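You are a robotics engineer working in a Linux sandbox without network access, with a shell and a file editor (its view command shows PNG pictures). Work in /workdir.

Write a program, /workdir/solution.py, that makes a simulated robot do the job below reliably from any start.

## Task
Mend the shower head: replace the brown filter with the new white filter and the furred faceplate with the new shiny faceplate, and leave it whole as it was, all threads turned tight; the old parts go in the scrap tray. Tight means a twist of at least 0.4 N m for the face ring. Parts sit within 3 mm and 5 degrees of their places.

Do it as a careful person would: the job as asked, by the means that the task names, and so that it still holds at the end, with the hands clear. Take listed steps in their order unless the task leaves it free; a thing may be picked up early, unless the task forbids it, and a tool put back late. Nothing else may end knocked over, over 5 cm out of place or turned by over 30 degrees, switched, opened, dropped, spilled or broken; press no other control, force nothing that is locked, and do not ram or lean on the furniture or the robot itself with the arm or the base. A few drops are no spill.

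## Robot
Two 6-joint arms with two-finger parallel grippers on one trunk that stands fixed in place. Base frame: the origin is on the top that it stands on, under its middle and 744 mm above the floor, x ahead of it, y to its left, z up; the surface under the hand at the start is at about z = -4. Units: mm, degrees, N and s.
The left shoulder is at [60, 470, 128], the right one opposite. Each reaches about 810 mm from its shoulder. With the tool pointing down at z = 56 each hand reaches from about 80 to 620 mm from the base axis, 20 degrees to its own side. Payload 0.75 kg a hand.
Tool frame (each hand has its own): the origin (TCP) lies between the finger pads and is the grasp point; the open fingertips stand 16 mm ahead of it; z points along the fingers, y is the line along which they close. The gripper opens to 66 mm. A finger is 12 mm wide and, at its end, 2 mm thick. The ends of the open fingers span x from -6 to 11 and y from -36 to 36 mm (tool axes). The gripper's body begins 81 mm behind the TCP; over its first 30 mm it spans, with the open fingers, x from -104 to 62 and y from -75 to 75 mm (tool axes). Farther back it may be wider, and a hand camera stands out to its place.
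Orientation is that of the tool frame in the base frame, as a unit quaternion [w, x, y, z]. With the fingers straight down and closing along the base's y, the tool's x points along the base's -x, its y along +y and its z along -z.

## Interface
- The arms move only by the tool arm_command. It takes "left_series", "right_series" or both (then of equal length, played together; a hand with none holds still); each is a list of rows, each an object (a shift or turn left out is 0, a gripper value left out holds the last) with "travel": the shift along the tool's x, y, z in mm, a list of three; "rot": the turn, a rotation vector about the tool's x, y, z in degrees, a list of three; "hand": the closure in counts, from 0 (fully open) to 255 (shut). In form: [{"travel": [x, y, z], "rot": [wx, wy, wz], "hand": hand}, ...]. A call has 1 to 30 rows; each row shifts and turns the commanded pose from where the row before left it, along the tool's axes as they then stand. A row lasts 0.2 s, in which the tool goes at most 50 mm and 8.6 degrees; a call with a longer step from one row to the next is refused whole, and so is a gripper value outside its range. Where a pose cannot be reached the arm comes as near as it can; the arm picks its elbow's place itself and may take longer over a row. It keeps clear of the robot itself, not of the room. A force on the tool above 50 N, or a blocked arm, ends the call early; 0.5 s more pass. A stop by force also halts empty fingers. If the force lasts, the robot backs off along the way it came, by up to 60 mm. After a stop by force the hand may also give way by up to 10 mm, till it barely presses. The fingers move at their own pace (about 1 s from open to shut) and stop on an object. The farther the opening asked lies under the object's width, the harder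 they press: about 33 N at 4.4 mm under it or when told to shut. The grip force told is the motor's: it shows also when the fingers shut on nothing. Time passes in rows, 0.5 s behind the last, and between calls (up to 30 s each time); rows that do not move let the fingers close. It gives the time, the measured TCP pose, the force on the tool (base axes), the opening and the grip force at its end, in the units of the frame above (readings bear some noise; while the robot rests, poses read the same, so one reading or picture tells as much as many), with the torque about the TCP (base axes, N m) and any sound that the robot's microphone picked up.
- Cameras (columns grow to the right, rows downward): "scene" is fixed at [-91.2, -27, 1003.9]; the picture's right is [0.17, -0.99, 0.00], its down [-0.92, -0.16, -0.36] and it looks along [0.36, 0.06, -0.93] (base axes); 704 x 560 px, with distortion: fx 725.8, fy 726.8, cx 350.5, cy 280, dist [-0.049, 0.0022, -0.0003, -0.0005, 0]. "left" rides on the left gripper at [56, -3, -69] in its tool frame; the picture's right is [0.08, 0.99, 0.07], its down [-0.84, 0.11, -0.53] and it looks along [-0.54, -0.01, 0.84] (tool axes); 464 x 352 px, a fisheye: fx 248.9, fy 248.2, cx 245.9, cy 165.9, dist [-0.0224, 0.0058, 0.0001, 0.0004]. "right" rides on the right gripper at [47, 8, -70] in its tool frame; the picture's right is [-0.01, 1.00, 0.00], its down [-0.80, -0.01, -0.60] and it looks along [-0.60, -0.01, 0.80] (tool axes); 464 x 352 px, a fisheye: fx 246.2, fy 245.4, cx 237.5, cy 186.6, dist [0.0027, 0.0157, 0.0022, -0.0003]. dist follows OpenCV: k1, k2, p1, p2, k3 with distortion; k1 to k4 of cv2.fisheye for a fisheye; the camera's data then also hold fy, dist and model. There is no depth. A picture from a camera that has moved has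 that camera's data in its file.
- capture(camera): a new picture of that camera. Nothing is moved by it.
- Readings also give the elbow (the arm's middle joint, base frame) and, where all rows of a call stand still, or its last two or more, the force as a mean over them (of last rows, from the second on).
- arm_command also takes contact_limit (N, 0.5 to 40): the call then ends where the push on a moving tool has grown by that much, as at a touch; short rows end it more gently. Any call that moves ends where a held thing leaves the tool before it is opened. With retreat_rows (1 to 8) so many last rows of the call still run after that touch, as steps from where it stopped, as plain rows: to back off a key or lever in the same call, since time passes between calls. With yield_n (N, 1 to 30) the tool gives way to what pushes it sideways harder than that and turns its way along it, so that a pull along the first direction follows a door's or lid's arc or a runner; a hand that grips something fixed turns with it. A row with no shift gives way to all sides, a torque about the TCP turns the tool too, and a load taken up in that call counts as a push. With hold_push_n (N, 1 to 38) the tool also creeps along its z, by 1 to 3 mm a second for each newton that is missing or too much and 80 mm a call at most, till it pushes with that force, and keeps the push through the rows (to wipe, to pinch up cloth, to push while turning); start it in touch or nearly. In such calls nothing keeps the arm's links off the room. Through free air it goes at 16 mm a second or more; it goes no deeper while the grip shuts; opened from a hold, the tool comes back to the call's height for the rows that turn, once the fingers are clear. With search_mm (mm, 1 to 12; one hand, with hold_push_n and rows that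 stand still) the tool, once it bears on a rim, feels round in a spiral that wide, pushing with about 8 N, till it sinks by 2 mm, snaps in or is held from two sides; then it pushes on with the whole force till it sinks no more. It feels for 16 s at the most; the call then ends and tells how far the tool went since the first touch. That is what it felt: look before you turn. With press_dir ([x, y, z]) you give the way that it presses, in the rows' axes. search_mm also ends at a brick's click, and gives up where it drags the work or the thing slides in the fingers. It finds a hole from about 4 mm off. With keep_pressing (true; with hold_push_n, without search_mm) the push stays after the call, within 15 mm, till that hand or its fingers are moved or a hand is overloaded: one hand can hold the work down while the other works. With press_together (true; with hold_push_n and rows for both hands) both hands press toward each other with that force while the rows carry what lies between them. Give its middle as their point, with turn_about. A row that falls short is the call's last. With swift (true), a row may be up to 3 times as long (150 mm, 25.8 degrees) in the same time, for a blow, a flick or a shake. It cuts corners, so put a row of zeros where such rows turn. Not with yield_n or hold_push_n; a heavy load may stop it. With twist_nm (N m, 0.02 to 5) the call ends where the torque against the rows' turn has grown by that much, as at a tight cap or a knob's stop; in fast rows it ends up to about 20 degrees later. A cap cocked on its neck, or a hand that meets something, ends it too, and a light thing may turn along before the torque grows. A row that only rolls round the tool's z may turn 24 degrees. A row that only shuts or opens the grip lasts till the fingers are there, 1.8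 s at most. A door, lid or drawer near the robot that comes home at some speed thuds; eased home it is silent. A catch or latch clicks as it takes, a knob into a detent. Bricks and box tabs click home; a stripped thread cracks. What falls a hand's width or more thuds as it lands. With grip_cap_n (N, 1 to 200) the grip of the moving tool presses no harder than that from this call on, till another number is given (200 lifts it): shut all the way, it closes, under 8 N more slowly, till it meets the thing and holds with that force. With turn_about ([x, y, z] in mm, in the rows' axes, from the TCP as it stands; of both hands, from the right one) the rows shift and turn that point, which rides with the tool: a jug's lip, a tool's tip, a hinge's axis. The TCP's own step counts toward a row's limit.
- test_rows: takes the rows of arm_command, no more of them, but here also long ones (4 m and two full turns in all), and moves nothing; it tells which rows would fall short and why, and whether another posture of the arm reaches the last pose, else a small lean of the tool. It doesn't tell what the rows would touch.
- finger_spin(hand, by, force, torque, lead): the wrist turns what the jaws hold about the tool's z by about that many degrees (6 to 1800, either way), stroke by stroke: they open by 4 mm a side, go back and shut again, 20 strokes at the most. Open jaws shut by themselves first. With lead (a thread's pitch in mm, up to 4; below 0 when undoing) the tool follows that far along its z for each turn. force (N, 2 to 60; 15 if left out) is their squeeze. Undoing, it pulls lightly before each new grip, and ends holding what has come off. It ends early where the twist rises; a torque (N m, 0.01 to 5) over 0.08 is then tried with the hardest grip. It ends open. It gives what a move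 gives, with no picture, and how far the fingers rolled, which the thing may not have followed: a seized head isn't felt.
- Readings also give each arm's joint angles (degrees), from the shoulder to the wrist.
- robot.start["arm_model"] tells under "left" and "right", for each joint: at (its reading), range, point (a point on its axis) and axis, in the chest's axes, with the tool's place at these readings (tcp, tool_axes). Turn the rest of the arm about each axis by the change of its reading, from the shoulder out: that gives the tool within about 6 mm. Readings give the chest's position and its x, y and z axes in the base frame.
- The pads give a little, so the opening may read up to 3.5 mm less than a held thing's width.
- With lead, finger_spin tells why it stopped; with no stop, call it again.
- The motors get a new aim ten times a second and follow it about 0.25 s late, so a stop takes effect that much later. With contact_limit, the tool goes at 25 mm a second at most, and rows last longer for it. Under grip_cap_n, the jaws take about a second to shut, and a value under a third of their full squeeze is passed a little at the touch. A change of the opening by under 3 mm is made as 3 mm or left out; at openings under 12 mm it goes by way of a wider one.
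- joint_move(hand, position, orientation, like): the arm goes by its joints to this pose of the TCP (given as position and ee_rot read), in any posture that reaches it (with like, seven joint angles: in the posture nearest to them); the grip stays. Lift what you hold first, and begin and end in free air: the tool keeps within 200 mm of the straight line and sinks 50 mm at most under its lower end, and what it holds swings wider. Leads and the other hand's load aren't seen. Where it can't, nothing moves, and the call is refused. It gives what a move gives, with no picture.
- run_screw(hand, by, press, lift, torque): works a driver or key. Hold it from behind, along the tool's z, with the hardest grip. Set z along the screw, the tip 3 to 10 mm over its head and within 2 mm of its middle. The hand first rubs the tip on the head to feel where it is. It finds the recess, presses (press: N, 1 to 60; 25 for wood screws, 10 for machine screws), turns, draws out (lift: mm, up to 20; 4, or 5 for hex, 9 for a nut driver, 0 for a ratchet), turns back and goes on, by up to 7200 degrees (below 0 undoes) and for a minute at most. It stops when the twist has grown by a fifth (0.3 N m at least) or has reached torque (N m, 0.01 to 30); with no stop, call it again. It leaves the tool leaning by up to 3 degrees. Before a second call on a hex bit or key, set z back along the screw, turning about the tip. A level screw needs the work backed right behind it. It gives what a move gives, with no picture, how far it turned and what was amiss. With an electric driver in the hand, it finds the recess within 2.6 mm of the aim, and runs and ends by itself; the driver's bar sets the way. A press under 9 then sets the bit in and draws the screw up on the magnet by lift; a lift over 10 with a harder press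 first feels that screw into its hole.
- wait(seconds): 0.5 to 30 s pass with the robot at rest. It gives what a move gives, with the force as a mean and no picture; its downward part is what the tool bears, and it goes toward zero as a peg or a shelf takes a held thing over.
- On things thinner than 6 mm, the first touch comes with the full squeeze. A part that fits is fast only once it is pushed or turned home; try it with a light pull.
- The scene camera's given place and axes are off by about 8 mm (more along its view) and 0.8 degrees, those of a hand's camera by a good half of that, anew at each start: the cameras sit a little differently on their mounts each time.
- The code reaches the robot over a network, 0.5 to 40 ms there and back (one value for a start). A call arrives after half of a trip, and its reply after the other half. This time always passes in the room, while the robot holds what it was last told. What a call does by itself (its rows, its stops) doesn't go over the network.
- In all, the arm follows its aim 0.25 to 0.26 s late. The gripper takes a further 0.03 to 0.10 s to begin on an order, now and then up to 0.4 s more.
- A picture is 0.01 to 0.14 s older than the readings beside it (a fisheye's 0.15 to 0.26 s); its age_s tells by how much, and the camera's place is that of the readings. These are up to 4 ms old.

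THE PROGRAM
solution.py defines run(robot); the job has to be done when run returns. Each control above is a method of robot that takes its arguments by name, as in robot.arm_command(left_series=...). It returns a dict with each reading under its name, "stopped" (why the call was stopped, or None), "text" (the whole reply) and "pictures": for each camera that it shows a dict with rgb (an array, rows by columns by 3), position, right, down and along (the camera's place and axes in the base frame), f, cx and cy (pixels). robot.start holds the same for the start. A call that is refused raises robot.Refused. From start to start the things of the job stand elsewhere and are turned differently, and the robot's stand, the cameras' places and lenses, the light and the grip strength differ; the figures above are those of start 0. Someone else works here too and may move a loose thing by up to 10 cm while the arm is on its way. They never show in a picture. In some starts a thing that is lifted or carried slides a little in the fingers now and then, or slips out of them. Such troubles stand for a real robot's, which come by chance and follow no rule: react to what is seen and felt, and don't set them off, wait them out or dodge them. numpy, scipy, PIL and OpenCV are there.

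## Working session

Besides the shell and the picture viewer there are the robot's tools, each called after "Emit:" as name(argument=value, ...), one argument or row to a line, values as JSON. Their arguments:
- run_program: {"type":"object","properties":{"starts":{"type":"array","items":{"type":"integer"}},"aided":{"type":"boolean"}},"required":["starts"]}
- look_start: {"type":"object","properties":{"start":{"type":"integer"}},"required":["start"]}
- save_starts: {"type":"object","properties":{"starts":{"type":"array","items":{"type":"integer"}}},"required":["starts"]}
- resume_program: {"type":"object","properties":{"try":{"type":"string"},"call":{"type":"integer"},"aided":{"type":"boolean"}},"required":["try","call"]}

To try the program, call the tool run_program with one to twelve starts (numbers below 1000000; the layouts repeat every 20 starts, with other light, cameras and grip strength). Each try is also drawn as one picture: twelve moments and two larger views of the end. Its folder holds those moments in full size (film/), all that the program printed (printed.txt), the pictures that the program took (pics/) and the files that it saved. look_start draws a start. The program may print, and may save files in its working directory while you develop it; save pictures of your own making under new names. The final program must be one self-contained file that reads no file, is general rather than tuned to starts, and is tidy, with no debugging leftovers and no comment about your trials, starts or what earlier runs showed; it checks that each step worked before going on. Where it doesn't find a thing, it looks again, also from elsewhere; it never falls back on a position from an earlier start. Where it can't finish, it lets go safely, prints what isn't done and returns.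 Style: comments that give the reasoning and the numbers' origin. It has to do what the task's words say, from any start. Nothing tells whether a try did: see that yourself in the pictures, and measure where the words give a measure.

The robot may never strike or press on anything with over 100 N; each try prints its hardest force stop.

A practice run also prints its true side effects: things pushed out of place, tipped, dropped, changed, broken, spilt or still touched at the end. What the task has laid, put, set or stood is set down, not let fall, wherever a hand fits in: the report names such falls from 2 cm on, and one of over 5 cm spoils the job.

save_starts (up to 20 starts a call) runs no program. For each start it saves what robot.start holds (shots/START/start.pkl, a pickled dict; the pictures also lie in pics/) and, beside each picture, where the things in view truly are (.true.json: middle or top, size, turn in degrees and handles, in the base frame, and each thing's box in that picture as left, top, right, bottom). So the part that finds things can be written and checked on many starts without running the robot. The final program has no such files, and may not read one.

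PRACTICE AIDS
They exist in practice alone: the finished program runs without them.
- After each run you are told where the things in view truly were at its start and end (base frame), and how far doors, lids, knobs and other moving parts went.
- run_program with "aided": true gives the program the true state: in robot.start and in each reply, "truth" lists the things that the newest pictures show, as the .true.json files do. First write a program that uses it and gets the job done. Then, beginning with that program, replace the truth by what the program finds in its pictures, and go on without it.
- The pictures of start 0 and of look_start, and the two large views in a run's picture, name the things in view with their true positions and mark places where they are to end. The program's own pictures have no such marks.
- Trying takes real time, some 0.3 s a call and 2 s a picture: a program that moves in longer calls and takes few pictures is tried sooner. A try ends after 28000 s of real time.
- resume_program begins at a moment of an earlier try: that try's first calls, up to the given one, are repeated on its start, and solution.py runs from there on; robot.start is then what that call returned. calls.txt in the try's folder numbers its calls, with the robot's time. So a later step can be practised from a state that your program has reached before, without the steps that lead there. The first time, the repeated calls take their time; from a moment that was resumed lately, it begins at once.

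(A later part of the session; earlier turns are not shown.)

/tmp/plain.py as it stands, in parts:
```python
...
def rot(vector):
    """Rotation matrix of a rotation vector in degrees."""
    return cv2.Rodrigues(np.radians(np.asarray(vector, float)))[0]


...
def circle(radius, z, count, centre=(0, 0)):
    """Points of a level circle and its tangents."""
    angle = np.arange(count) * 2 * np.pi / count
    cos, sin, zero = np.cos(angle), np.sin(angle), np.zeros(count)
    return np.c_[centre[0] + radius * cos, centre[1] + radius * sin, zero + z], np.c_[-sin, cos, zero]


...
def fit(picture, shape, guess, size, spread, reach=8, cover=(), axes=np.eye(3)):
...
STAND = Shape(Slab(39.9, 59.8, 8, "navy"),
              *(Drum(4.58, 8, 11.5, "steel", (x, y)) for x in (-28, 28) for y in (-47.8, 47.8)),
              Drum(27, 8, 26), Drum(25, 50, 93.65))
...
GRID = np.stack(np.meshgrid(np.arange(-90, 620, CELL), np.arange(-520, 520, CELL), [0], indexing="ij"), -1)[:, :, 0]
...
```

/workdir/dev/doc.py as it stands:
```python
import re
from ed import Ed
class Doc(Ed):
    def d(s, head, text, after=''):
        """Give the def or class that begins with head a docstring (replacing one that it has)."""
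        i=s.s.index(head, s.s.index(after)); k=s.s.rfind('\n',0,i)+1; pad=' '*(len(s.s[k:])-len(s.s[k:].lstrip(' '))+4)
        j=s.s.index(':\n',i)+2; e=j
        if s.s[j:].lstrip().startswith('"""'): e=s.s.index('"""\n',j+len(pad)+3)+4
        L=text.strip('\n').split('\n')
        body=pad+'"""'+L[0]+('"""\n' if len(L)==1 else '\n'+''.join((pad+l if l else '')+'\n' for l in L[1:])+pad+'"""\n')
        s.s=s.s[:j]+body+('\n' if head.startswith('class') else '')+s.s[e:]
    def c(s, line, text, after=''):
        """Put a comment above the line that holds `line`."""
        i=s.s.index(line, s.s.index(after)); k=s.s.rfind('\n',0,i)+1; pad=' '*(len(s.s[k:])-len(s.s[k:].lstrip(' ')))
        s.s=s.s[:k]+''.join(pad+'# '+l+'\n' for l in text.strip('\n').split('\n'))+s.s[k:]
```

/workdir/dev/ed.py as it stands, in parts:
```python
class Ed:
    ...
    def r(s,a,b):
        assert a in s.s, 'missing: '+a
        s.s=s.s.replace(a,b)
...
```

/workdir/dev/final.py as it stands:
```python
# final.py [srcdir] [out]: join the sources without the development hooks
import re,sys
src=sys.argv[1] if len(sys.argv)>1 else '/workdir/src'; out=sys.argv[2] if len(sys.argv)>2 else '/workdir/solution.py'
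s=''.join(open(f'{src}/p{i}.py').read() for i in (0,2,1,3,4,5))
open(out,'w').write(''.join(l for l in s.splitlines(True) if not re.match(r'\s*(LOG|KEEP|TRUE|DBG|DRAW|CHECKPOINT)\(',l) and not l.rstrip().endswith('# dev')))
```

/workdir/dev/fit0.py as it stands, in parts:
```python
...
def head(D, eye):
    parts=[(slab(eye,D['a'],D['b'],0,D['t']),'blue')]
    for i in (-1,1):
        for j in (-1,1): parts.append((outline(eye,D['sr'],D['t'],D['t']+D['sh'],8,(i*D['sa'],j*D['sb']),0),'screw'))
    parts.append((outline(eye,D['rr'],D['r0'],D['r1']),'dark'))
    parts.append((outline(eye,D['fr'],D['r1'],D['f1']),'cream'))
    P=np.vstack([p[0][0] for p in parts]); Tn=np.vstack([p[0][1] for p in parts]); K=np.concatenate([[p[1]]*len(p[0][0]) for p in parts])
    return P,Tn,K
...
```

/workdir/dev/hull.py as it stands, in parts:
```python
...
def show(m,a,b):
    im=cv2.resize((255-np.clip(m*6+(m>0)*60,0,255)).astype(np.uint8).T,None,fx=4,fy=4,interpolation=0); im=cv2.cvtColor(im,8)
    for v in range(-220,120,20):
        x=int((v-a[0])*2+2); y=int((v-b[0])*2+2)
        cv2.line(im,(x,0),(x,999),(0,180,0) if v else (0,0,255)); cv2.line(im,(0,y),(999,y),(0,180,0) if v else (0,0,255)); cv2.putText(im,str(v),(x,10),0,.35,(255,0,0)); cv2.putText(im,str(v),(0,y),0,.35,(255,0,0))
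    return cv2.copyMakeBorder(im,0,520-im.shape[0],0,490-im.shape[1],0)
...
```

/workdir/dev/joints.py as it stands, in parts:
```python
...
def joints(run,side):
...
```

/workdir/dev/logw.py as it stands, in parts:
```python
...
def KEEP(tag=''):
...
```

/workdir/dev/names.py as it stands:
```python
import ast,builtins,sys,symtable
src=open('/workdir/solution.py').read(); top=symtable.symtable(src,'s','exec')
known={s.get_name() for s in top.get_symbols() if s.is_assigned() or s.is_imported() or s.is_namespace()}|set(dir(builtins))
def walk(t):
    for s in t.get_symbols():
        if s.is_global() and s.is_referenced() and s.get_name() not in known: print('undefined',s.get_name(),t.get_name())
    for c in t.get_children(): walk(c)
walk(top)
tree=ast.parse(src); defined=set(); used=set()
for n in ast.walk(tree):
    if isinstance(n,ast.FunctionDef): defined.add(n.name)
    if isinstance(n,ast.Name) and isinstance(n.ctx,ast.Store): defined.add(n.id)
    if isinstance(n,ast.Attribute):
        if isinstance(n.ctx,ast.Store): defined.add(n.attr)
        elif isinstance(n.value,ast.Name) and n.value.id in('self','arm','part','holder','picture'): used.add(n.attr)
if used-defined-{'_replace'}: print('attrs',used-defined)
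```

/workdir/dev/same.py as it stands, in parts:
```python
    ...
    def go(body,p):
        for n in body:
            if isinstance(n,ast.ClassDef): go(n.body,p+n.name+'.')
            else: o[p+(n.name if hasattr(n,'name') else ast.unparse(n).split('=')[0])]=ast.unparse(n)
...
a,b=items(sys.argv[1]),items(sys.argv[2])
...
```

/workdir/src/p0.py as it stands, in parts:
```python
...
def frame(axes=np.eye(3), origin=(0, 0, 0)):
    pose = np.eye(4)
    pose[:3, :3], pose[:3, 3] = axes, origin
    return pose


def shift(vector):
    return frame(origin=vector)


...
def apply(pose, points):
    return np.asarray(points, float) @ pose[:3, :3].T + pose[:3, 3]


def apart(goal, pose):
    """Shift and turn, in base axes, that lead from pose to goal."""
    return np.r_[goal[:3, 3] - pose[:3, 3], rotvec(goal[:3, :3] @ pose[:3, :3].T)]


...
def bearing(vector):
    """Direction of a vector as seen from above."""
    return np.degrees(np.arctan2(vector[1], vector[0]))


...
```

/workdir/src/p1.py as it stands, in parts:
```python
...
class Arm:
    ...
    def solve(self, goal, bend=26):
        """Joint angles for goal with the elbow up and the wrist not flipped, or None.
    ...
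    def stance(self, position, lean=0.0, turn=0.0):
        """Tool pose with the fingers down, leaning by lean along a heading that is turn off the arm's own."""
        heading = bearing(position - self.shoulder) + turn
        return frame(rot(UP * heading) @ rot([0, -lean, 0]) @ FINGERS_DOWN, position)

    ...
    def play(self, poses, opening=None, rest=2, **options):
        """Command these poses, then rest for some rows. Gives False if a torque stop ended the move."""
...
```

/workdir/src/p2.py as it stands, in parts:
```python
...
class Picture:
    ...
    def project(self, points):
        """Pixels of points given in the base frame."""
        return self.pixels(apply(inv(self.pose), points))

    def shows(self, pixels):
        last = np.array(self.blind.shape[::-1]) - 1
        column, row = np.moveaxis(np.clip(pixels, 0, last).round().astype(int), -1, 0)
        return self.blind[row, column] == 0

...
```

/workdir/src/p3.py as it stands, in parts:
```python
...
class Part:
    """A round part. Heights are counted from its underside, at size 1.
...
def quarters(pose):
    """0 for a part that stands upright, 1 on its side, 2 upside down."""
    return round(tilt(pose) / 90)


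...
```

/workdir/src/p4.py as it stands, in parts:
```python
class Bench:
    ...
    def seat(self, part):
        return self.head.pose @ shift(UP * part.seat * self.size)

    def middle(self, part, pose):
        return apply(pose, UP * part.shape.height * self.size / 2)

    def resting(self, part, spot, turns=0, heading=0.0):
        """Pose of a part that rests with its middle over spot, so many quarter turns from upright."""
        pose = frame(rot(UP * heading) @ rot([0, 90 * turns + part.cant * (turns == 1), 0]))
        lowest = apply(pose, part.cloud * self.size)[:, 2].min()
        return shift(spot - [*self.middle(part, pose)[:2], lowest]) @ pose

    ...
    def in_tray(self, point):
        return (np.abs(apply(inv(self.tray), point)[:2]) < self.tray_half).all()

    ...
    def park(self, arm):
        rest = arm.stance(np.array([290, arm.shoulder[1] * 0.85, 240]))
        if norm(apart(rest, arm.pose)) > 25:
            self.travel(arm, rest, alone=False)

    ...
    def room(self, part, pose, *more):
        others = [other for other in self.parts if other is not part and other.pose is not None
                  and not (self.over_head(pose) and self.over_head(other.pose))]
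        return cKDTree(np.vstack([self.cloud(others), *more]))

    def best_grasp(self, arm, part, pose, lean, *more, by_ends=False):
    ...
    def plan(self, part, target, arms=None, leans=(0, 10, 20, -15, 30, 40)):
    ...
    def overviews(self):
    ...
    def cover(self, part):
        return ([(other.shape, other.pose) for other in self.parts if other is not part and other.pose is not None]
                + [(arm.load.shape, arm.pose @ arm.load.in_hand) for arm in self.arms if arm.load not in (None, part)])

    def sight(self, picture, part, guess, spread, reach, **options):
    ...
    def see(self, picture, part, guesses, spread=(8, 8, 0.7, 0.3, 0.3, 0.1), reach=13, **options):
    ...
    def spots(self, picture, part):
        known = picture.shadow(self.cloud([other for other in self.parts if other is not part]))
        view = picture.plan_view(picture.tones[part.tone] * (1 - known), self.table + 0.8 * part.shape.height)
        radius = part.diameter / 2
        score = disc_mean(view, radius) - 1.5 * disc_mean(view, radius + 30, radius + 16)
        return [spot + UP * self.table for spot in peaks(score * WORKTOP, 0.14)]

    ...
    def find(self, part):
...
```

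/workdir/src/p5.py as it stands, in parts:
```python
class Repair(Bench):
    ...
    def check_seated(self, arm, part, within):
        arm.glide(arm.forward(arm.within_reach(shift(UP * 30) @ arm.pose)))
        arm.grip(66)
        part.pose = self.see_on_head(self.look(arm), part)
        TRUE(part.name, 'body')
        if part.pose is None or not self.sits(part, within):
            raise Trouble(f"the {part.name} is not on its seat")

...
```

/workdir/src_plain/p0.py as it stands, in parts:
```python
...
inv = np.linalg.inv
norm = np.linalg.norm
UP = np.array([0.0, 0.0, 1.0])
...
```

```bash
cd /workdir && cat dev/ed.py && cat > /tmp/doc4.py <<'EOF'
import sys; sys.path.insert(0,'dev')
from doc import Doc
with Doc('src/p4.py') as e:
    e.r('class Bench:', '# ======== The work place\n\n\nclass Bench:')
    e.d('class Bench', 'What is known of where things are, how it is found out, and how the hands get about among them.')
    e.c('self.ring = Part(', 'The ring is held by its upper half: held lower, it clings to a finger when they open.')
    e.r('''        self.size, self.sightings = 1.0, []
        self.scene_error = np.zeros(3)
''','''        self.size = 1.0  # the things' scale against their models
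        self.sightings = []  # of the head, for the calibration
        self.scene_error = np.zeros(3)  # by how much the scene camera misplaces things
''')
    e.d('def table', "Height of the top: as given, till the stand's foot has been measured.")
    e.d('def seat', "A part's pose when it is in its place on the head.")
    e.d('def cloud', 'Points on the fixed obstacles and on these parts.')
    e.r('# ---- moving about', '# ---- Moving about')
    e.d('def travel', 'Bring the hand over goal, high above all things. Unless told otherwise, the other arm makes way first.')
    e.c('cruise = self.table', 'The head is 114 mm tall; the fingertips, or what hangs below them, pass 24 mm over it.')
    e.d('def park', "Take the hand to its own side, out of the scene camera's view of the work.")
    e.d('def grasp', "The tool's pose for holding a part that has this pose.")
    e.c('return arm.stance(apply(pose, UP * part.waist', 'With the middle of the pads, 5 mm from their ends, so that the hand can lean without meeting the top.')
    e.c('slope = np.sin(np.radians(lean))', "A leaning hand keeps the lower corner of its fingertips (x from -6 to 11) at about the same height, and is\nset over so that the pads still lie across the part's axis.")
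    e.d('def opening', 'An opening that leaves 9 mm on each side of a part, as far as the gripper allows.')
    e.d('def room', 'The obstacles to a hand that holds a part at this pose. On the head, the head itself is none.')
    e.d('def best_grasp', '''Cost and tool pose of the best way to hold a part at this pose with this lean; (inf, None) if there is none.

Turning the wrist costs, and so does coming near to things. The clouds' points are about 10 mm apart, so a gap of 8 mm
between them may be a touch. A part that lies aslant is taken across its axis, or by its ends.''')
    e.d('def plan', '''The arm, and its tool's poses at both ends, for carrying a part to target; or None.

The hand leans alike at both ends, so the part is not tipped. Upright hands are preferred.''')
    e.r('''(take_cost, take), (give_cost, give) = (self.best_grasp(arm, part, pose, lean, by_ends=by_ends) for pose in (part.pose, target))''',
        '''(take_cost, take), (give_cost, give) = (self.best_grasp(arm, part, pose, lean, by_ends=by_ends)
                                                        for pose in (part.pose, target))''')
    e.d('def free_spots', 'Places to put a part down, the best first: with 85 mm of room for the hand, and near the head.')
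    e.r('# ---- calibration', '# ---- Calibration')
    e.d('def find_camera', "Find where the camera sits on its hand, from the fingertips. Before a dark ground, try from elsewhere.")
    e.d('def adjust', '''Fit the joints' offsets, the cameras' slants, the head's pose and the things' size to all sightings.

Each miss is divided by what is to be expected of it, and a stray sighting gets little weight. A camera is slanted about
the fingertips, whose place in its picture is known.''')
    e.d('def sight_head', 'Look for the whole head in a new picture and add it to the calibration; tells whether it was seen.')
    e.d('def calibrate', "Look at the head from nine poses that between them move all of the arm's joints.")
    e.r('# ---- looking', '# ---- Looking')
    e.d('def overviews', "Pictures in which to search: the scene camera's, then the hands' from all over the top.")
    e.d('def look', '''A picture from a hand.

Over the head, the stand shows how far the arm's calibration is off in this posture and with this load, and that is put
right.''', after='def overviews')
    e.d('def cover', 'Shapes and poses of all that may hide some of this part.')
    e.d('def sight(', 'Fit a part to a picture. From a loose guess the outline can catch on wrong edges, so try around it too.')
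    e.c('spread = 8, 8, 5, 3, 3, 10', 'On its side, it may have rolled and swung round.')
    e.d('def see(', 'The pose of a part that should be near one of the guesses, the likeliest first; or None.')
    e.r("KEEP('no ' + part.name)\n", "KEEP('no ' + part.name)  # dev\n")
    e.d('def best_of', '''The best sighting from guesses at how a part lies, each with its spread and its doubt.

The freer a guess, the more easily it fits by chance. Its doubt is taken off its share to make up for that.''')
    e.d('def see_on_head', "The pose of a part on the head, be it seated, proud or cocked; or None.")
    e.c('face = picture.project(', "The body's bare rim has much the same outline as a part on it, so the colour has to agree as well.")
    e.d('def spots', "Rough places where a part may lie: patches of its tone and size that belong to nothing known.")
    e.d('def recognise', 'See how a part lies near spot: upright, upside down, leaning on something, or on its side.')
    e.c('tool = arm.stance(middle, 0, turn) @ shift([70', 'The part comes 160 mm below the camera, into the middle of its picture.')
    e.d('def inspect', '''The pose of a part near a rough place, from close by; or None.

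Unless it clearly stands upright, a second view from another side has to agree.''')
    e.d('def find(', "Unless a part's pose is known, look for it: on the head, then all over the top.")
    e.d('def note_tray', 'Take over what spot_tray has found, if anything. The walls are 30 mm high.')
    e.d('def find_tray', 'Find the tray, then measure it with a free hand, with its length across the picture so that it all shows.')
    e.c('ahead = apply(arm.mount', 'A point in the upper half of the picture, clear of the fingers.')
    e.d('def survey', 'Calibrate both arms and find all things. The loose ones are looked for again when their turn comes.')
    e.c('for arm in sorted(self.arms, key=lambda arm: norm(arm.told', 'The arm that is less stretched out goes aside first.')
    e.c('picture = next(self.overviews())', "The head's place is now well known, so it shows the scene camera's error.")
    # long lines
    e.r('''            along = (bearing(pose[:3, 2]) - bearing(apply(pose, UP * part.waist) - arm.shoulder) + 90 * by_ends) % 180
''','''            along = (bearing(pose[:3, 2]) - bearing(apply(pose, UP * part.waist) - arm.shoulder) + 90 * by_ends) % 180
''')
    e.r(''' @ arm.mount for arm, slant in zip(''',''' @ arm.mount
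                      for arm, slant in zip(''')
    e.r('''                miss = apart(head @ inv(mounts[i] @ frame(seen[:3, :3], seen[:3, 3] * size)), tool) / [0.5, 0.5, 0.5, 0.15, 0.15, 0.2]
''','''                by_sight = head @ inv(mounts[i] @ frame(seen[:3, :3], seen[:3, 3] * size))
                miss = apart(by_sight, tool) / [0.5, 0.5, 0.5, 0.15, 0.15, 0.2]
''')
    e.r('''            return np.concatenate(rows + [(biases / [2, 1.5, 1.5, 4, 4, 4]).ravel(), [(size - 1) / 0.05], x[17:] / 0.15])
''','''            priors = [(biases / [2, 1.5, 1.5, 4, 4, 4]).ravel(), [(size - 1) / 0.05], x[17:] / 0.15]
            return np.concatenate(rows + priors)
''')
    e.r('''self.head.pose[:3, 3], bearing(self.head.pose[:3, 0]), 100 * self.size, np.zeros(4)]''','''self.head.pose[:3, 3], bearing(self.head.pose[:3, 0]),
                  100 * self.size, np.zeros(4)]''')
EOF
python3 /tmp/doc4.py && awk 'length>120 {print FILENAME":"FNR": "length": "$0}' src/p[0-4].py
```

```text
class Ed:
    def __init__(s,f): s.f='/workdir/'+f; s.s=open(s.f).read()
    def __enter__(s): return s
    def __exit__(s,t,*a):
        if t is None: open(s.f,'w').write(s.s)
    def r(s,a,b):
        assert a in s.s, 'missing: '+a
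        s.s=s.s.replace(a,b)
    def b(s,a,b,new):
        i=s.s.index(a); j=s.s.index(b,i+1) if b else len(s.s); s.s=s.s[:i]+new+s.s[j:]
src/p1.py:32: 121:         self.tool_model = frame(Rotation.from_matrix(np.transpose(model["tool_axes"])).as_matrix(), model["tcp"] + chest)
src/p3.py:8: 123:     grid = np.stack(np.meshgrid(*(np.linspace(a, b, int((b - a) / 12) + 2) for a, b in zip(low, high))), -1).reshape(-1, 3)
src/p4.py:117: 126:         Turning the wrist costs, and so does coming near to things. The clouds' points are about 10 mm apart, so a gap of 8 mm
src/p4.py:163: 134:                     spots.append((norm(spot - self.head.pose[:3, 3]) + 0.3 * norm(spot - arm.shoulder) + 10 * max(0, 85 - gap), x, y))
src/p4.py:184: 128:         Each miss is divided by what is to be expected of it, and a stray sighting gets little weight. A camera is slanted about
src/p4.py:235: 129:         for height, back, side, lean, turn in ((200, 20, 0, 0, 0), (175, 70, 50, 0, 0), (175, 70, -50, 0, 0), (165, 0, 0, 15, 0),
src/p4.py:236: 150:                                                (160, 0, 0, 0, 150), (160, 0, 0, 0, 75), (160, 0, 0, 0, -75), (160, 0, 0, 0, -150), (150, 0, 0, 0, 0)):
src/p4.py:266: 127:         Over the head, the stand shows how far the arm's calibration is off in this posture and with this load, and that is put
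src/p4.py:271: 121:             seen = fit(picture, STAND, self.head.pose, self.size, [1, 1, 0.7, 0.15, 0.15, 0.5], 5, self.cover(self.head))
src/p4.py:273: 125:             if norm(offset) > 0.9 and seen.share > 0.7: LOG('   stand', seen.share, seen.count, offset); KEEP('stand')  # dev
src/p4.py:292: 122:                 other = fit(picture, part.shape, shift(offset) @ guess, self.size, spread, 5, self.cover(part), **options)
src/p4.py:326: 176:         LOG('  recognised', part.name, np.array(list(dict(sorted(shares)).values())), best.count, best.count and (self.middle(part, best.pose).round(), round(tilt(best.pose))))
src/p4.py:333: 141:         guesses += [(shift(UP * z) @ top @ frame(rot(axis)), (5, 5, 5, 10, 10, 0.1), 0.1) for axis in circle(20, 0, 6)[0] for z in (-5, -15)]
src/p4.py:358: 136:             guesses += [(frame(rot(axis), spot + UP * 10) @ shift(-spot) @ pose, leaning, doubt + 0.15) for axis in circle(20, 0, 6)[0]]
```

```bash
cd /workdir && cat > /tmp/doc4b.py <<'EOF'
import sys; sys.path.insert(0,'dev')
from doc import Doc
with Doc('src/p1.py') as e:
    e.r('''        self.tool_model = frame(Rotation.from_matrix(np.transpose(model["tool_axes"])).as_matrix(), model["tcp"] + chest)
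''','''        tool_axes = Rotation.from_matrix(np.transpose(model["tool_axes"])).as_matrix()
        self.tool_model = frame(tool_axes, model["tcp"] + chest)
''')
with Doc('src/p3.py') as e:
    e.r('''    grid = np.stack(np.meshgrid(*(np.linspace(a, b, int((b - a) / 12) + 2) for a, b in zip(low, high))), -1).reshape(-1, 3)
''','''    ticks = [np.linspace(a, b, int((b - a) / 12) + 2) for a, b in zip(low, high)]
    grid = np.stack(np.meshgrid(*ticks), -1).reshape(-1, 3)
''')
with Doc('src/p4.py') as e:
    e.d('def best_grasp', '''Cost and tool pose of the best way to hold a part at this pose with this lean; (inf, None) if there is none.

Turning the wrist costs, and so does coming near to things. The clouds' points are about 10 mm apart, so a gap
of 8 mm between them may be a touch. A part that lies aslant is taken across its axis, or by its ends.''')
    e.r('''                    spots.append((norm(spot - self.head.pose[:3, 3]) + 0.3 * norm(spot - arm.shoulder) + 10 * max(0, 85 - gap), x, y))
''','''                    way = norm(spot - self.head.pose[:3, 3]) + 0.3 * norm(spot - arm.shoulder)
                    spots.append((way + 10 * max(0, 85 - gap), x, y))
''')
    e.d('def adjust', '''Fit the joints' offsets, the cameras' slants, the head's pose and the things' size to all sightings.

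Each miss is divided by what is to be expected of it, and a stray sighting gets little weight. A camera is
slanted about the fingertips, whose place in its picture is known.''')
    e.b('        for height, back, side, lean, turn in ((200', '            foot = self.head', '''        views = [(200, 20, 0, 0, 0), (175, 70, 50, 0, 0), (175, 70, -50, 0, 0), (165, 0, 0, 15, 0), (160, 0, 0, 0, 150),
                 (160, 0, 0, 0, 75), (160, 0, 0, 0, -75), (160, 0, 0, 0, -150), (150, 0, 0, 0, 0)]
        for height, back, side, lean, turn in views:
''')
    e.d('def look', '''A picture from a hand.

Over the head, the stand shows how far the arm's calibration is off in this posture and with this load, and
that is put right.''', after='def overviews')
    e.r('''            seen = fit(picture, STAND, self.head.pose, self.size, [1, 1, 0.7, 0.15, 0.15, 0.5], 5, self.cover(self.head))
''','''            spread = 1, 1, 0.7, 0.15, 0.15, 0.5
            seen = fit(picture, STAND, self.head.pose, self.size, spread, 5, self.cover(self.head))
''')
    e.r('''        seen = first = fit(picture, part.shape, guess, self.size, spread, reach, self.cover(part), **options)
''','''        cover = self.cover(part)
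        seen = first = fit(picture, part.shape, guess, self.size, spread, reach, cover, **options)
''')
    e.r('spread, 5, self.cover(part), **options)','spread, 5, cover, **options)')
    e.r('0.1), 0.1) for axis in circle(20, 0, 6)[0] for z','0.1), 0.1)\n                    for axis in circle(20, 0, 6)[0] for z')
    e.r('doubt + 0.15) for axis','doubt + 0.15)\n                        for axis')
with Doc('src/p5.py') as e:
    e.r('''class Repair(Bench):
    # ---- taking and giving
''','''# ======== The repair


class Repair(Bench):
    """The steps of the job. Each begins from what is seen, so it can be begun again after a slip or a move."""

    ATTEMPTS = 5  # at each step

    # ---- Taking and putting down
''')
    e.d('def reach_round', '''Bring the open fingers round a part; gives the tool's pose, as corrected on the way.

The part is looked at from three heights: it may have been moved, and the nearest view is the most exact.''')
    e.c('top = apply(part.pose, part.cloud', 'At this height over its goal, the fingertips are level with the top of the part.')
    e.r('''        top = apply(part.pose, part.cloud * self.size)[:, 2].max() - apply(tool, [[-6, 0, 16], [11, 0, 16]])[:, 2].min()
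''','''        top = apply(part.pose, part.cloud * self.size)[:, 2].max() - apply(tool, [[-6, 0, 16], [11, 0, 16]])[:, 2].min()
''')
    e.d('def close_on', "Shut the fingers on a part. The opening has to be its width, less what the pads give.")
    e.c('part.tips += 2', 'A little too wide means that they shut on its flange or rim, so take it higher next time.')
    e.d('def see_load', 'See how the load lies in the fingers, in which it may have slid or swung; gives the picture.')
    e.d('def aim', "The tool's pose, changed so that the load, as it lies in the hand, comes to target.")
    e.d('def let_go', 'Relax the arm first, or it would spring forward as the fingers open.')
    e.d('def lower', 'Lower the load till it bears on something, which shows as lag or as force, and let go there.')
    e.d('def set_down', 'Carry the load to target, put it down, and see that it is there.')
    e.d('def check_tray', 'The tray is loose. It has been moved if there is red beyond it, or too little where it should show.')
    e.r('''        due = (beyond < 0) & np.all([picture.shows(picture.project(GRID + UP * (self.table + z))) for z in (6, 28)], axis=0)
''','''        in_view = np.all([picture.shows(picture.project(GRID + UP * (self.table + z))) for z in (6, 28)], axis=0)
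        due = (beyond < 0) & in_view
''')
    e.d('def move_toward', "Move a part to a free place within this arm's reach, if a hand can do that.")
    e.d('def fetch', '''Pick a part up so that it can be put at target; gives the arm and its tool's pose there.

Where no hand can do that, the part or its neighbours are first moved to better places.''')
    e.d('def tipping_place', '''An arm, a spot and a heading where the hand has room to swing through a quarter turn.

It swings sideways: along the arm, the wrist would have to pass through its straight position.''')
    e.r('''                        if (norm(swept[:, :2], axis=1).min() > 140 and room.query(swept, distance_upper_bound=gap)[0].min() > gap
                                and all(arm.solve(shift(UP * z) @ tool) is not None for tool in tools for z in (0, 35))):
''','''                        ends = [shift(UP * z) @ tool for tool in tools for z in (0, 35)]
                        # The hand stays far from the mast, since the forearm behind it needs room too.
                        if (norm(swept[:, :2], axis=1).min() > 140
                                and room.query(swept, distance_upper_bound=gap)[0].min() > gap
                                and all(arm.solve(end) is not None for end in ends)):
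''')
    e.d('def stand_up', '''Find a part and, if it has fallen over, stand it upright.

For each quarter turn the hand takes it leaning one way and puts it down leaning the other way.''')
    e.c('before, after = (-43, 52)', "At greater leans the hand's bracket or its camera would meet the top.")
    e.d('def slide_on', 'Fetch a part and slide it down onto its seat; gives the arm. Where it catches, aim a little aside.')
    e.c('aside = shift(rot(UP * 137.5', 'Two tries at the middle, then an even spiral about it.')
    e.c('if part is self.new_filter:', 'The filter rubs over all its length. The faceplate is a loose fit and is not forced.', after='def slide_on')
    e.d('def sits', 'Whether a part stands square on the head, less than `within` over its seat.')
    e.r('# ---- the face ring', '# ---- The face ring')
    e.d('def grip_ring', 'Take the ring on the head with the wrist at this turn. If it is held, let go and turn back first.')
    e.d('def ring_comes_free', '''Try to lift the ring off.

A ring that is still on its thread would take the head out of the socket. So it is lifted only 9 mm at first, and the
faceplate's holes have to show that the rest has stayed down.''')
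    e.d('def take_ring_off', '''Unscrew the ring and put it aside.

The wrist makes strokes of 320 degrees, and the thread's pitch is 2 mm. The first stroke has to break the ring
loose, so only the later ones stop at a twist.''')
    e.d('def place_aside', "The tool's pose and the part's for putting it down at a free place.")
    e.d('def tighten', '''Turn the ring on in small steps; tells whether it got tight.

idle is the twist that the wrist's friction shows. The task asks for 0.4 N m; since the reading is reckoned from the
motors, 0.72 is aimed at and 0.5 is the least that counts.''')
    e.d('def hook_ring_on', '''Put the ring over the faceplate and let it down to the thread.

Its inner lip, 11.6 mm up, clears the faceplate by only 0.6 mm. So the ring comes cocked: its low side goes down
beside the faceplate's edge and is drawn against it, and then the ring is laid level.''')
    e.d('def cocked', "The tool's pose with the lip so high over the face, so far to the low side, and tilted by angle.")
    e.d('def screw_ring_on', 'Screw the ring down and tighten it. If it binds short of its seat, it is taken off for a new start.')
    e.r('# ---- the old parts', '# ---- The old parts')
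    e.d('def tray_spot', "The end of the tray's floor that is farther from the other old part.")
    e.d('def scrap', 'Put an old part into the tray. One that has slipped and fallen in is put to its place as well.')
    e.r('''        elif not self.in_tray(self.middle(part, part.pose)) or self.plan(part, self.resting(part, spot, quarters(part.pose), across)):
''','''        elif (not self.in_tray(self.middle(part, part.pose))
              or self.plan(part, self.resting(part, spot, quarters(part.pose), across))):
''')
    e.d('def plan_pull', 'Poses for the right hand on the body, from the side, and the left one on the filter, clear of it.')
    e.r('''                    cost, take = self.best_grasp(self.left, self.old_filter, self.old_filter.pose, other_lean, apply(hold, hand[hand[:, 2] < -40]))
''','''                    cost, take = self.best_grasp(self.left, self.old_filter, self.old_filter.pose, other_lean,
                                                 apply(hold, hand[hand[:, 2] < -40]))
''')
    e.d('def hold_body', "Take the head's body from the side and keep it down in its socket.")
    e.c('for _ in range(2):', 'The pads slip on chrome from about 14 N on, so the body is also wedged sideways in the socket.\nThe first press takes up the play.', after='def hold_body')
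    e.d('def pull_filter', 'Pull the brown filter out while the other hand holds the body, and stand it in the tray.')
    e.c('for height in range(8, 130, 8):', 'The soft arm pulls the harder the farther its command runs ahead. If the body rises, press harder.')
    e.d('def withdraw', 'Let go and park. A hand that came from the side first goes straight up.')
    e.r('# ---- the new parts', '# ---- The new parts')
    e.d('def fit_filter', 'Slide the white filter in. The last millimetres take a push on its top with the fingertips.')
    e.c('part.pose = None', 'It is loose, so see where it is now.', after='def fit_filter')
    e.d('def fit_plate', "Lay the shiny faceplate over the filter's end, which may stand a little off the middle.")
    e.r('# ---- the whole job', '# ---- The whole job')
    e.d('def recover', 'After a trouble, free and park both hands. A load is put down aside, unless it is on the head.')
    e.d('def attempt', 'Do a step, starting it anew after each trouble; tells whether it was done. If not, the hands let go.')
EOF
python3 /tmp/doc4b.py && python3 dev/final.py && awk 'length>120 {print FILENAME":"FNR": "length": "$0}' solution.py; python3 dev/names.py; grep -n "LOG\|KEEP\|TRUE\|STEPS\|DBG\|DRAW\|CHECKPOINT\|# dev\|traceback" solution.py; python3 dev/final.py src_plain /tmp/plain.py; python3 dev/same.py /tmp/plain.py solution.py
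```

```text
solution.py:1686: 125:         A ring that is still on its thread would take the head out of the socket. So it is lifted only 9 mm at first, and the
solution.py:1729: 124:         idle is the twist that the wrist's friction shows. The task asks for 0.4 N m; since the reading is reckoned from the
## Picture.shows
-    column, row = np.moveaxis(np.clip(pixels, 0, np.array(self.blind.shape[::-1]) - 1).round().astype(int), -1, 0)
+    last = np.array(self.blind.shape[::-1]) - 1
+    column, row = np.moveaxis(np.clip(pixels, 0, last).round().astype(int), -1, 0)
## Picture.dark_spots
-    peaks = (depth == ndimage.maximum_filter(depth, 3)) & (depth > 0.06) & (self.blind == 0)
-    row, column = np.nonzero(peaks)
+    deepest = (depth == ndimage.maximum_filter(depth, 3)) & (depth > 0.06) & (self.blind == 0)
+    row, column = np.nonzero(deepest)
## disc_mean
-    return np.maximum(cv2.filter2D(view.astype(np.float32), -1, kernel / kernel.sum(), borderType=cv2.BORDER_CONSTANT), 0)
+    mean = cv2.filter2D(view.astype(np.float32), -1, kernel / kernel.sum(), borderType=cv2.BORDER_CONSTANT)
+    return np.maximum(mean, 0)
## Arm.__init__
-    self.tool_model = frame(Rotation.from_matrix(np.transpose(model['tool_axes'])).as_matrix(), model['tcp'] + chest)
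+    tool_axes = Rotation.from_matrix(np.transpose(model['tool_axes'])).as_matrix()
+    self.tool_model = frame(tool_axes, model['tcp'] + chest)
## Arm.follow
-        poses.append(self.forward(aim - self.bias + self.lead(aim, sense) + sense * boost + self.strain(aim, UP * -newtons)))
+        ahead = self.lead(aim, sense) + sense * boost + self.strain(aim, UP * -newtons)
+        poses.append(self.forward(aim - self.bias + ahead))
## box_cloud
-    grid = np.stack(np.meshgrid(*(np.linspace(a, b, int((b - a) / 12) + 2) for a, b in zip(low, high))), -1).reshape(-1, 3)
+    ticks = [np.linspace(a, b, int((b - a) / 12) + 2) for a, b in zip(low, high)]
+    grid = np.stack(np.meshgrid(*ticks), -1).reshape(-1, 3)
## Bench.__init__
-    self.size, self.sightings = (1.0, [])
+    self.size = 1.0
+    self.sightings = []
## Bench.free_spots
-                spots.append((norm(spot - self.head.pose[:3, 3]) + 0.3 * norm(spot - arm.shoulder) + 10 * max(0, 85 - gap), x, y))
+                way = norm(spot - self.head.pose[:3, 3]) + 0.3 * norm(spot - arm.shoulder)
+                spots.append((way + 10 * max(0, 85 - gap), x, y))
## Bench.adjust
-            miss = apart(head @ inv(mounts[i] @ frame(seen[:3, :3], seen[:3, 3] * size)), tool) / [0.5, 0.5, 0.5, 0.15, 0.15, 0.2]
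+            by_sight = head @ inv(mounts[i] @ frame(seen[:3, :3], seen[:3, 3] * size))
+            miss = apart(by_sight, tool) / [0.5, 0.5, 0.5, 0.15, 0.15, 0.2]
-        return np.concatenate(rows + [(biases / [2, 1.5, 1.5, 4, 4, 4]).ravel(), [(size - 1) / 0.05], x[17:] / 0.15])
+        priors = [(biases / [2, 1.5, 1.5, 4, 4, 4]).ravel(), [(size - 1) / 0.05], x[17:] / 0.15]
+        return np.concatenate(rows + priors)
## Bench.calibrate
-    for height, back, side, lean, turn in ((200, 20, 0, 0, 0), (175, 70, 50, 0, 0), (175, 70, -50, 0, 0), (165, 0, 0, 15, 0), (160, 0, 0, 0, 150), (160, 0, 0, 0, 75), (1
+    views = [(200, 20, 0, 0, 0), (175, 70, 50, 0, 0), (175, 70, -50, 0, 0), (165, 0, 0, 15, 0), (160, 0, 0, 0, 150), (160, 0, 0, 0, 75), (160, 0, 0, 0, -75), (160, 0, 0,
+    for height, back, side, lean, turn in views:
## Bench.look
-        seen = fit(picture, STAND, self.head.pose, self.size, [1, 1, 0.7, 0.15, 0.15, 0.5], 5, self.cover(self.head))
+        spread = (1, 1, 0.7, 0.15, 0.15, 0.5)
+        seen = fit(picture, STAND, self.head.pose, self.size, spread, 5, self.cover(self.head))
## Bench.sight
-    seen = first = fit(picture, part.shape, guess, self.size, spread, reach, self.cover(part), **options)
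+    cover = self.cover(part)
+    seen = first = fit(picture, part.shape, guess, self.size, spread, reach, cover, **options)
-            other = fit(picture, part.shape, shift(offset) @ guess, self.size, spread, 5, self.cover(part), **options)
+            other = fit(picture, part.shape, shift(offset) @ guess, self.size, spread, 5, cover, **options)
## Bench.see
-    if not best.count:
-        LOG('  unseen', part.name, seen.share)
-        KEEP('no ' + part.name)
## Repair.check_tray
-    due = (beyond < 0) & np.all([picture.shows(picture.project(GRID + UP * (self.table + z))) for z in (6, 28)], axis=0)
+    in_view = np.all([picture.shows(picture.project(GRID + UP * (self.table + z))) for z in (6, 28)], axis=0)
+    due = (beyond < 0) & in_view
## Repair.tipping_place
-                    if norm(swept[:, :2], axis=1).min() > 140 and room.query(swept, distance_upper_bound=gap)[0].min() > gap and all((arm.solve(shift(UP * z) @ tool) is 
+                    ends = [shift(UP * z) @ tool for tool in tools for z in (0, 35)]
+                    if norm(swept[:, :2], axis=1).min() > 140 and room.query(swept, distance_upper_bound=gap)[0].min() > gap and all((arm.solve(end) is not None for end 
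## Repair.ATTEMPTS 
-
+ATTEMPTS = 5
```

```bash
cd /workdir && cat > /tmp/doc4c.py <<'EOF'
import sys; sys.path.insert(0,'dev')
from doc import Doc
with Doc('src/p5.py') as e:
    e.d('def ring_comes_free', '''Try to lift the ring off.

A ring that is still on its thread would take the head out of the socket. So it is lifted only 9 mm at first,
and the faceplate's holes have to show that the rest has stayed down.''')
    e.d('def tighten', '''Turn the ring on in small steps; tells whether it got tight.

idle is the twist that the wrist's friction shows. The task asks for 0.4 N m; since the reading is only reckoned
from the motors, 0.72 is aimed at and 0.5 is the least that counts.''')
    e.r("# The hand stays far from the mast, since the forearm behind it needs room too.", "# Well clear of the mast, clear of the things, and within reach all the way.")
EOF
python3 /tmp/doc4c.py && python3 dev/final.py && awk 'length>120 {print FILENAME":"FNR": "length": "$0}' solution.py; python3 dev/names.py; python3 -c "import solution; print('ok')"; python3 -m pyflakes solution.py 2>&1 | head; wc solution.py
```

```text
ok
python3.13: No module named pyflakes
 1974 12533 98591 solution.py
```

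Emit:
run_program(
  starts=[200],
)

```text
start 200: the program ran to its end; ended at 978 s after 441 calls; force stops 0; side effects: none; picture: runs/056_start200/film.png
truly, at the start (base frame, mm): white filter middle [301.0, -115.0, 22.0], turned -47.0 degrees; shiny faceplate middle [103.0, -8.0, 6.0], turned 15.0 degrees; face ring middle [278.0, 55.0, 85.0], turned -96.0 degrees; furred faceplate middle [278.0, 55.0, 96.0], turned -96.0 degrees; scrap top [134.0, 196.0, 0.0], turned -113.0 degrees; shower head body middle [278.0, 55.0, 45.0], turned -96.0 degrees; leaflet middle [515.0, -61.0, 124.0], turned -92.0 degrees; scrap tray middle [134.0, 196.0, 10.0], turned -113.0 degrees
truly, at the end (base frame, mm): shiny faceplate middle [278.0, 55.0, 96.0], turned -32.0 degrees; face ring middle [278.0, 55.0, 85.0], turned 16.0 degrees; brown filter middle [118.0, 162.0, 26.0], turned -100.0 degrees; furred faceplate middle [147.0, 225.0, 10.0], turned -142.0 degrees; scrap top [134.0, 193.0, 0.0], turned -113.0 degrees; scrap tray middle [134.0, 193.0, 10.0], turned -113.0 degrees; shower head body middle [278.0, 55.0, 45.0], turned -99.0 degrees; leaflet middle [515.0, -61.0, 124.0], turned -92.0 degrees
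The shower head is mended.
```

View /workdir/runs/056_start200/film.png

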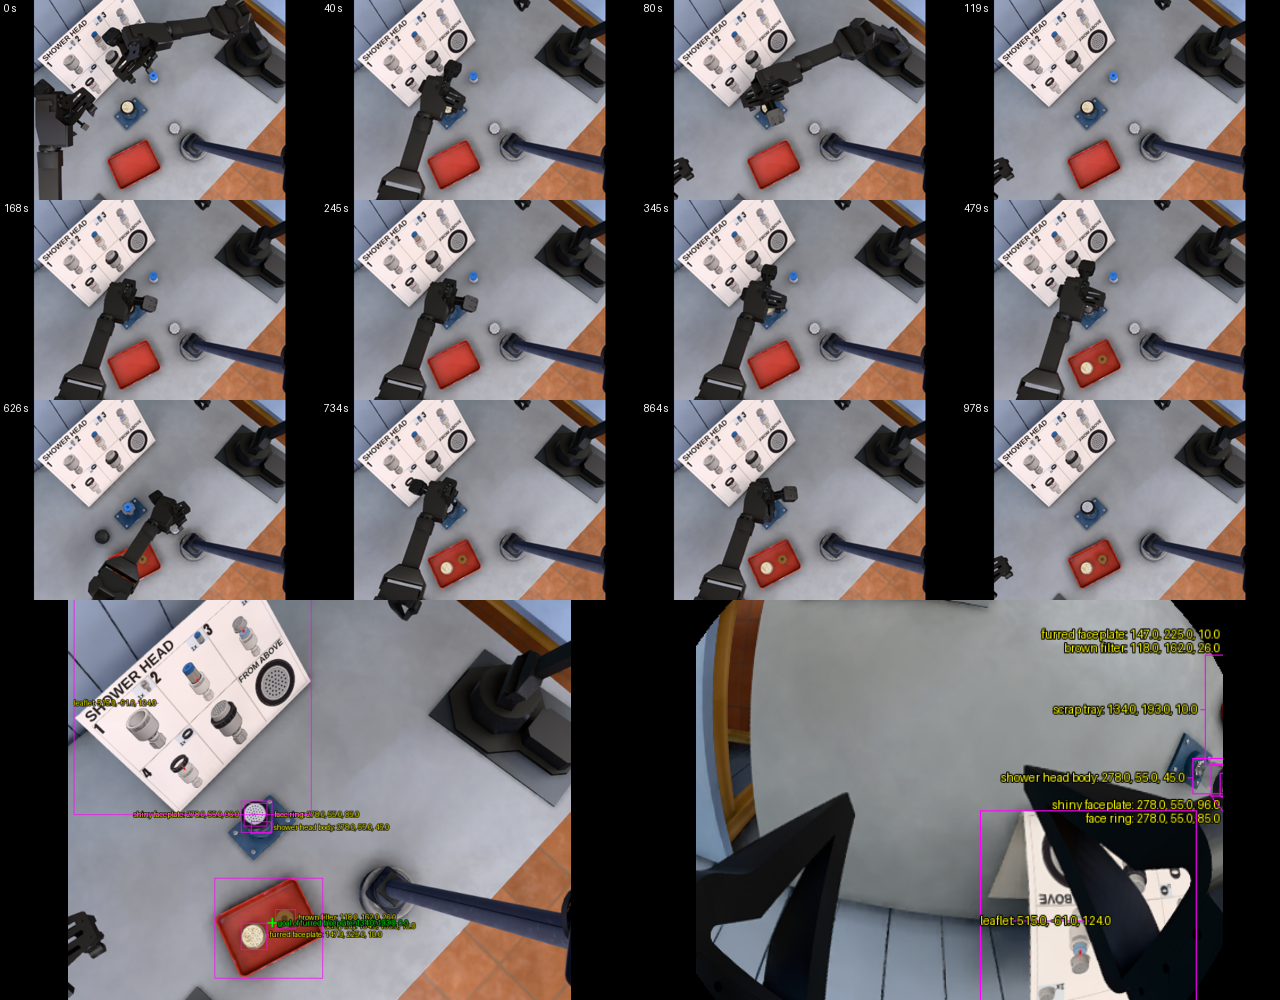

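```bash
cd /workdir && ls runs/056_start200 && cat runs/056_start200/printed.txt && tail -30 runs/056_start200/calls.txt | cut -c1-330; cat dev/calls.py
```

```text
calls.txt
film
film.png
pics
printed.txt
solution.py
The shower head is mended.
412 925.7 s capture
413 926.9 s arm_command
414 928.0 s arm_command
415 929.1 s arm_command
416 930.2 s arm_command
417 931.3 s arm_command
418 932.5 s arm_command
419 935.6 s arm_command
420 937.7 s arm_command
421 939.2 s arm_command
422 945.4 s arm_command
423 946.1 s joint_move
424 947.8 s arm_command
425 949.3 s arm_command
426 953.8 s arm_command
427 953.8 s capture
428 957.1 s arm_command
429 959.2 s arm_command
430 960.3 s arm_command
431 961.4 s arm_command
432 962.7 s arm_command
433 963.8 s arm_command
434 964.9 s arm_command
435 966.0 s arm_command
436 968.2 s arm_command
437 969.7 s arm_command
438 971.8 s arm_command
439 971.8 s capture
440 973.2 s arm_command
441 977.8 s arm_command
import sys,pickle,numpy as np
np.set_printoptions(precision=1,suppress=True)
run,side,a,b=sys.argv[1:5]; log=pickle.load(open('/workdir/runs/'+run+'/log.pkl','rb'))
for n in range(int(a),int(b)+1):
    name,kw,r=log[n]
    if name=='capture':
        print(n,'cap',kw['camera'],*['%s %s t%s'%(t['name'][:6],np.array(t['centre']).astype(int),t['tilt']) for t in r.get('truth') or [] if 'centre' in t and any(m in t['name'] for m in sys.argv[5:])])
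    else: print(n,len(kw.get(side+'_series',[])),np.array(r[side+'_position']),np.array(r.get(side+'_mean force',r[side+'_wrist_force'])),r[side+'_grip_width'])
```

```bash
cd /workdir && cat > /tmp/e.py <<'EOF'
import sys; sys.path.insert(0,'dev')
from doc import Doc
with Doc('src/p5.py') as e:
    e.r('''        return max(twists) > 0.5
''','''        print(f"The face ring took a twist of {max(twists):.2f} N m.")
        return max(twists) > 0.5
''')
    e.r('''        self.check_seated(arm, part, 2.5)
''','''        self.check_seated(arm, part, 2.5)
        print(f"The white filter sits {norm(apart(part.pose, self.seat(part))[:3]):.1f} mm from its place.")
''')
EOF
python3 /tmp/e.py && python3 dev/final.py && awk 'length>120' solution.py; python3 dev/names.py; python3 -c "import solution; print('ok')"; grep -n "print(" solution.py
```

```text
ok
1737:        print(f"The face ring took a twist of {max(twists):.2f} N m.")
1911:        print(f"The white filter sits {norm(apart(part.pose, self.seat(part))[:3]):.1f} mm from its place.")
1958:                print(f"Could not {name}: {trouble}")
1972:        print("Not done: " + "; ".join(name for name, _ in steps) if steps else "The shower head is mended.")
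```

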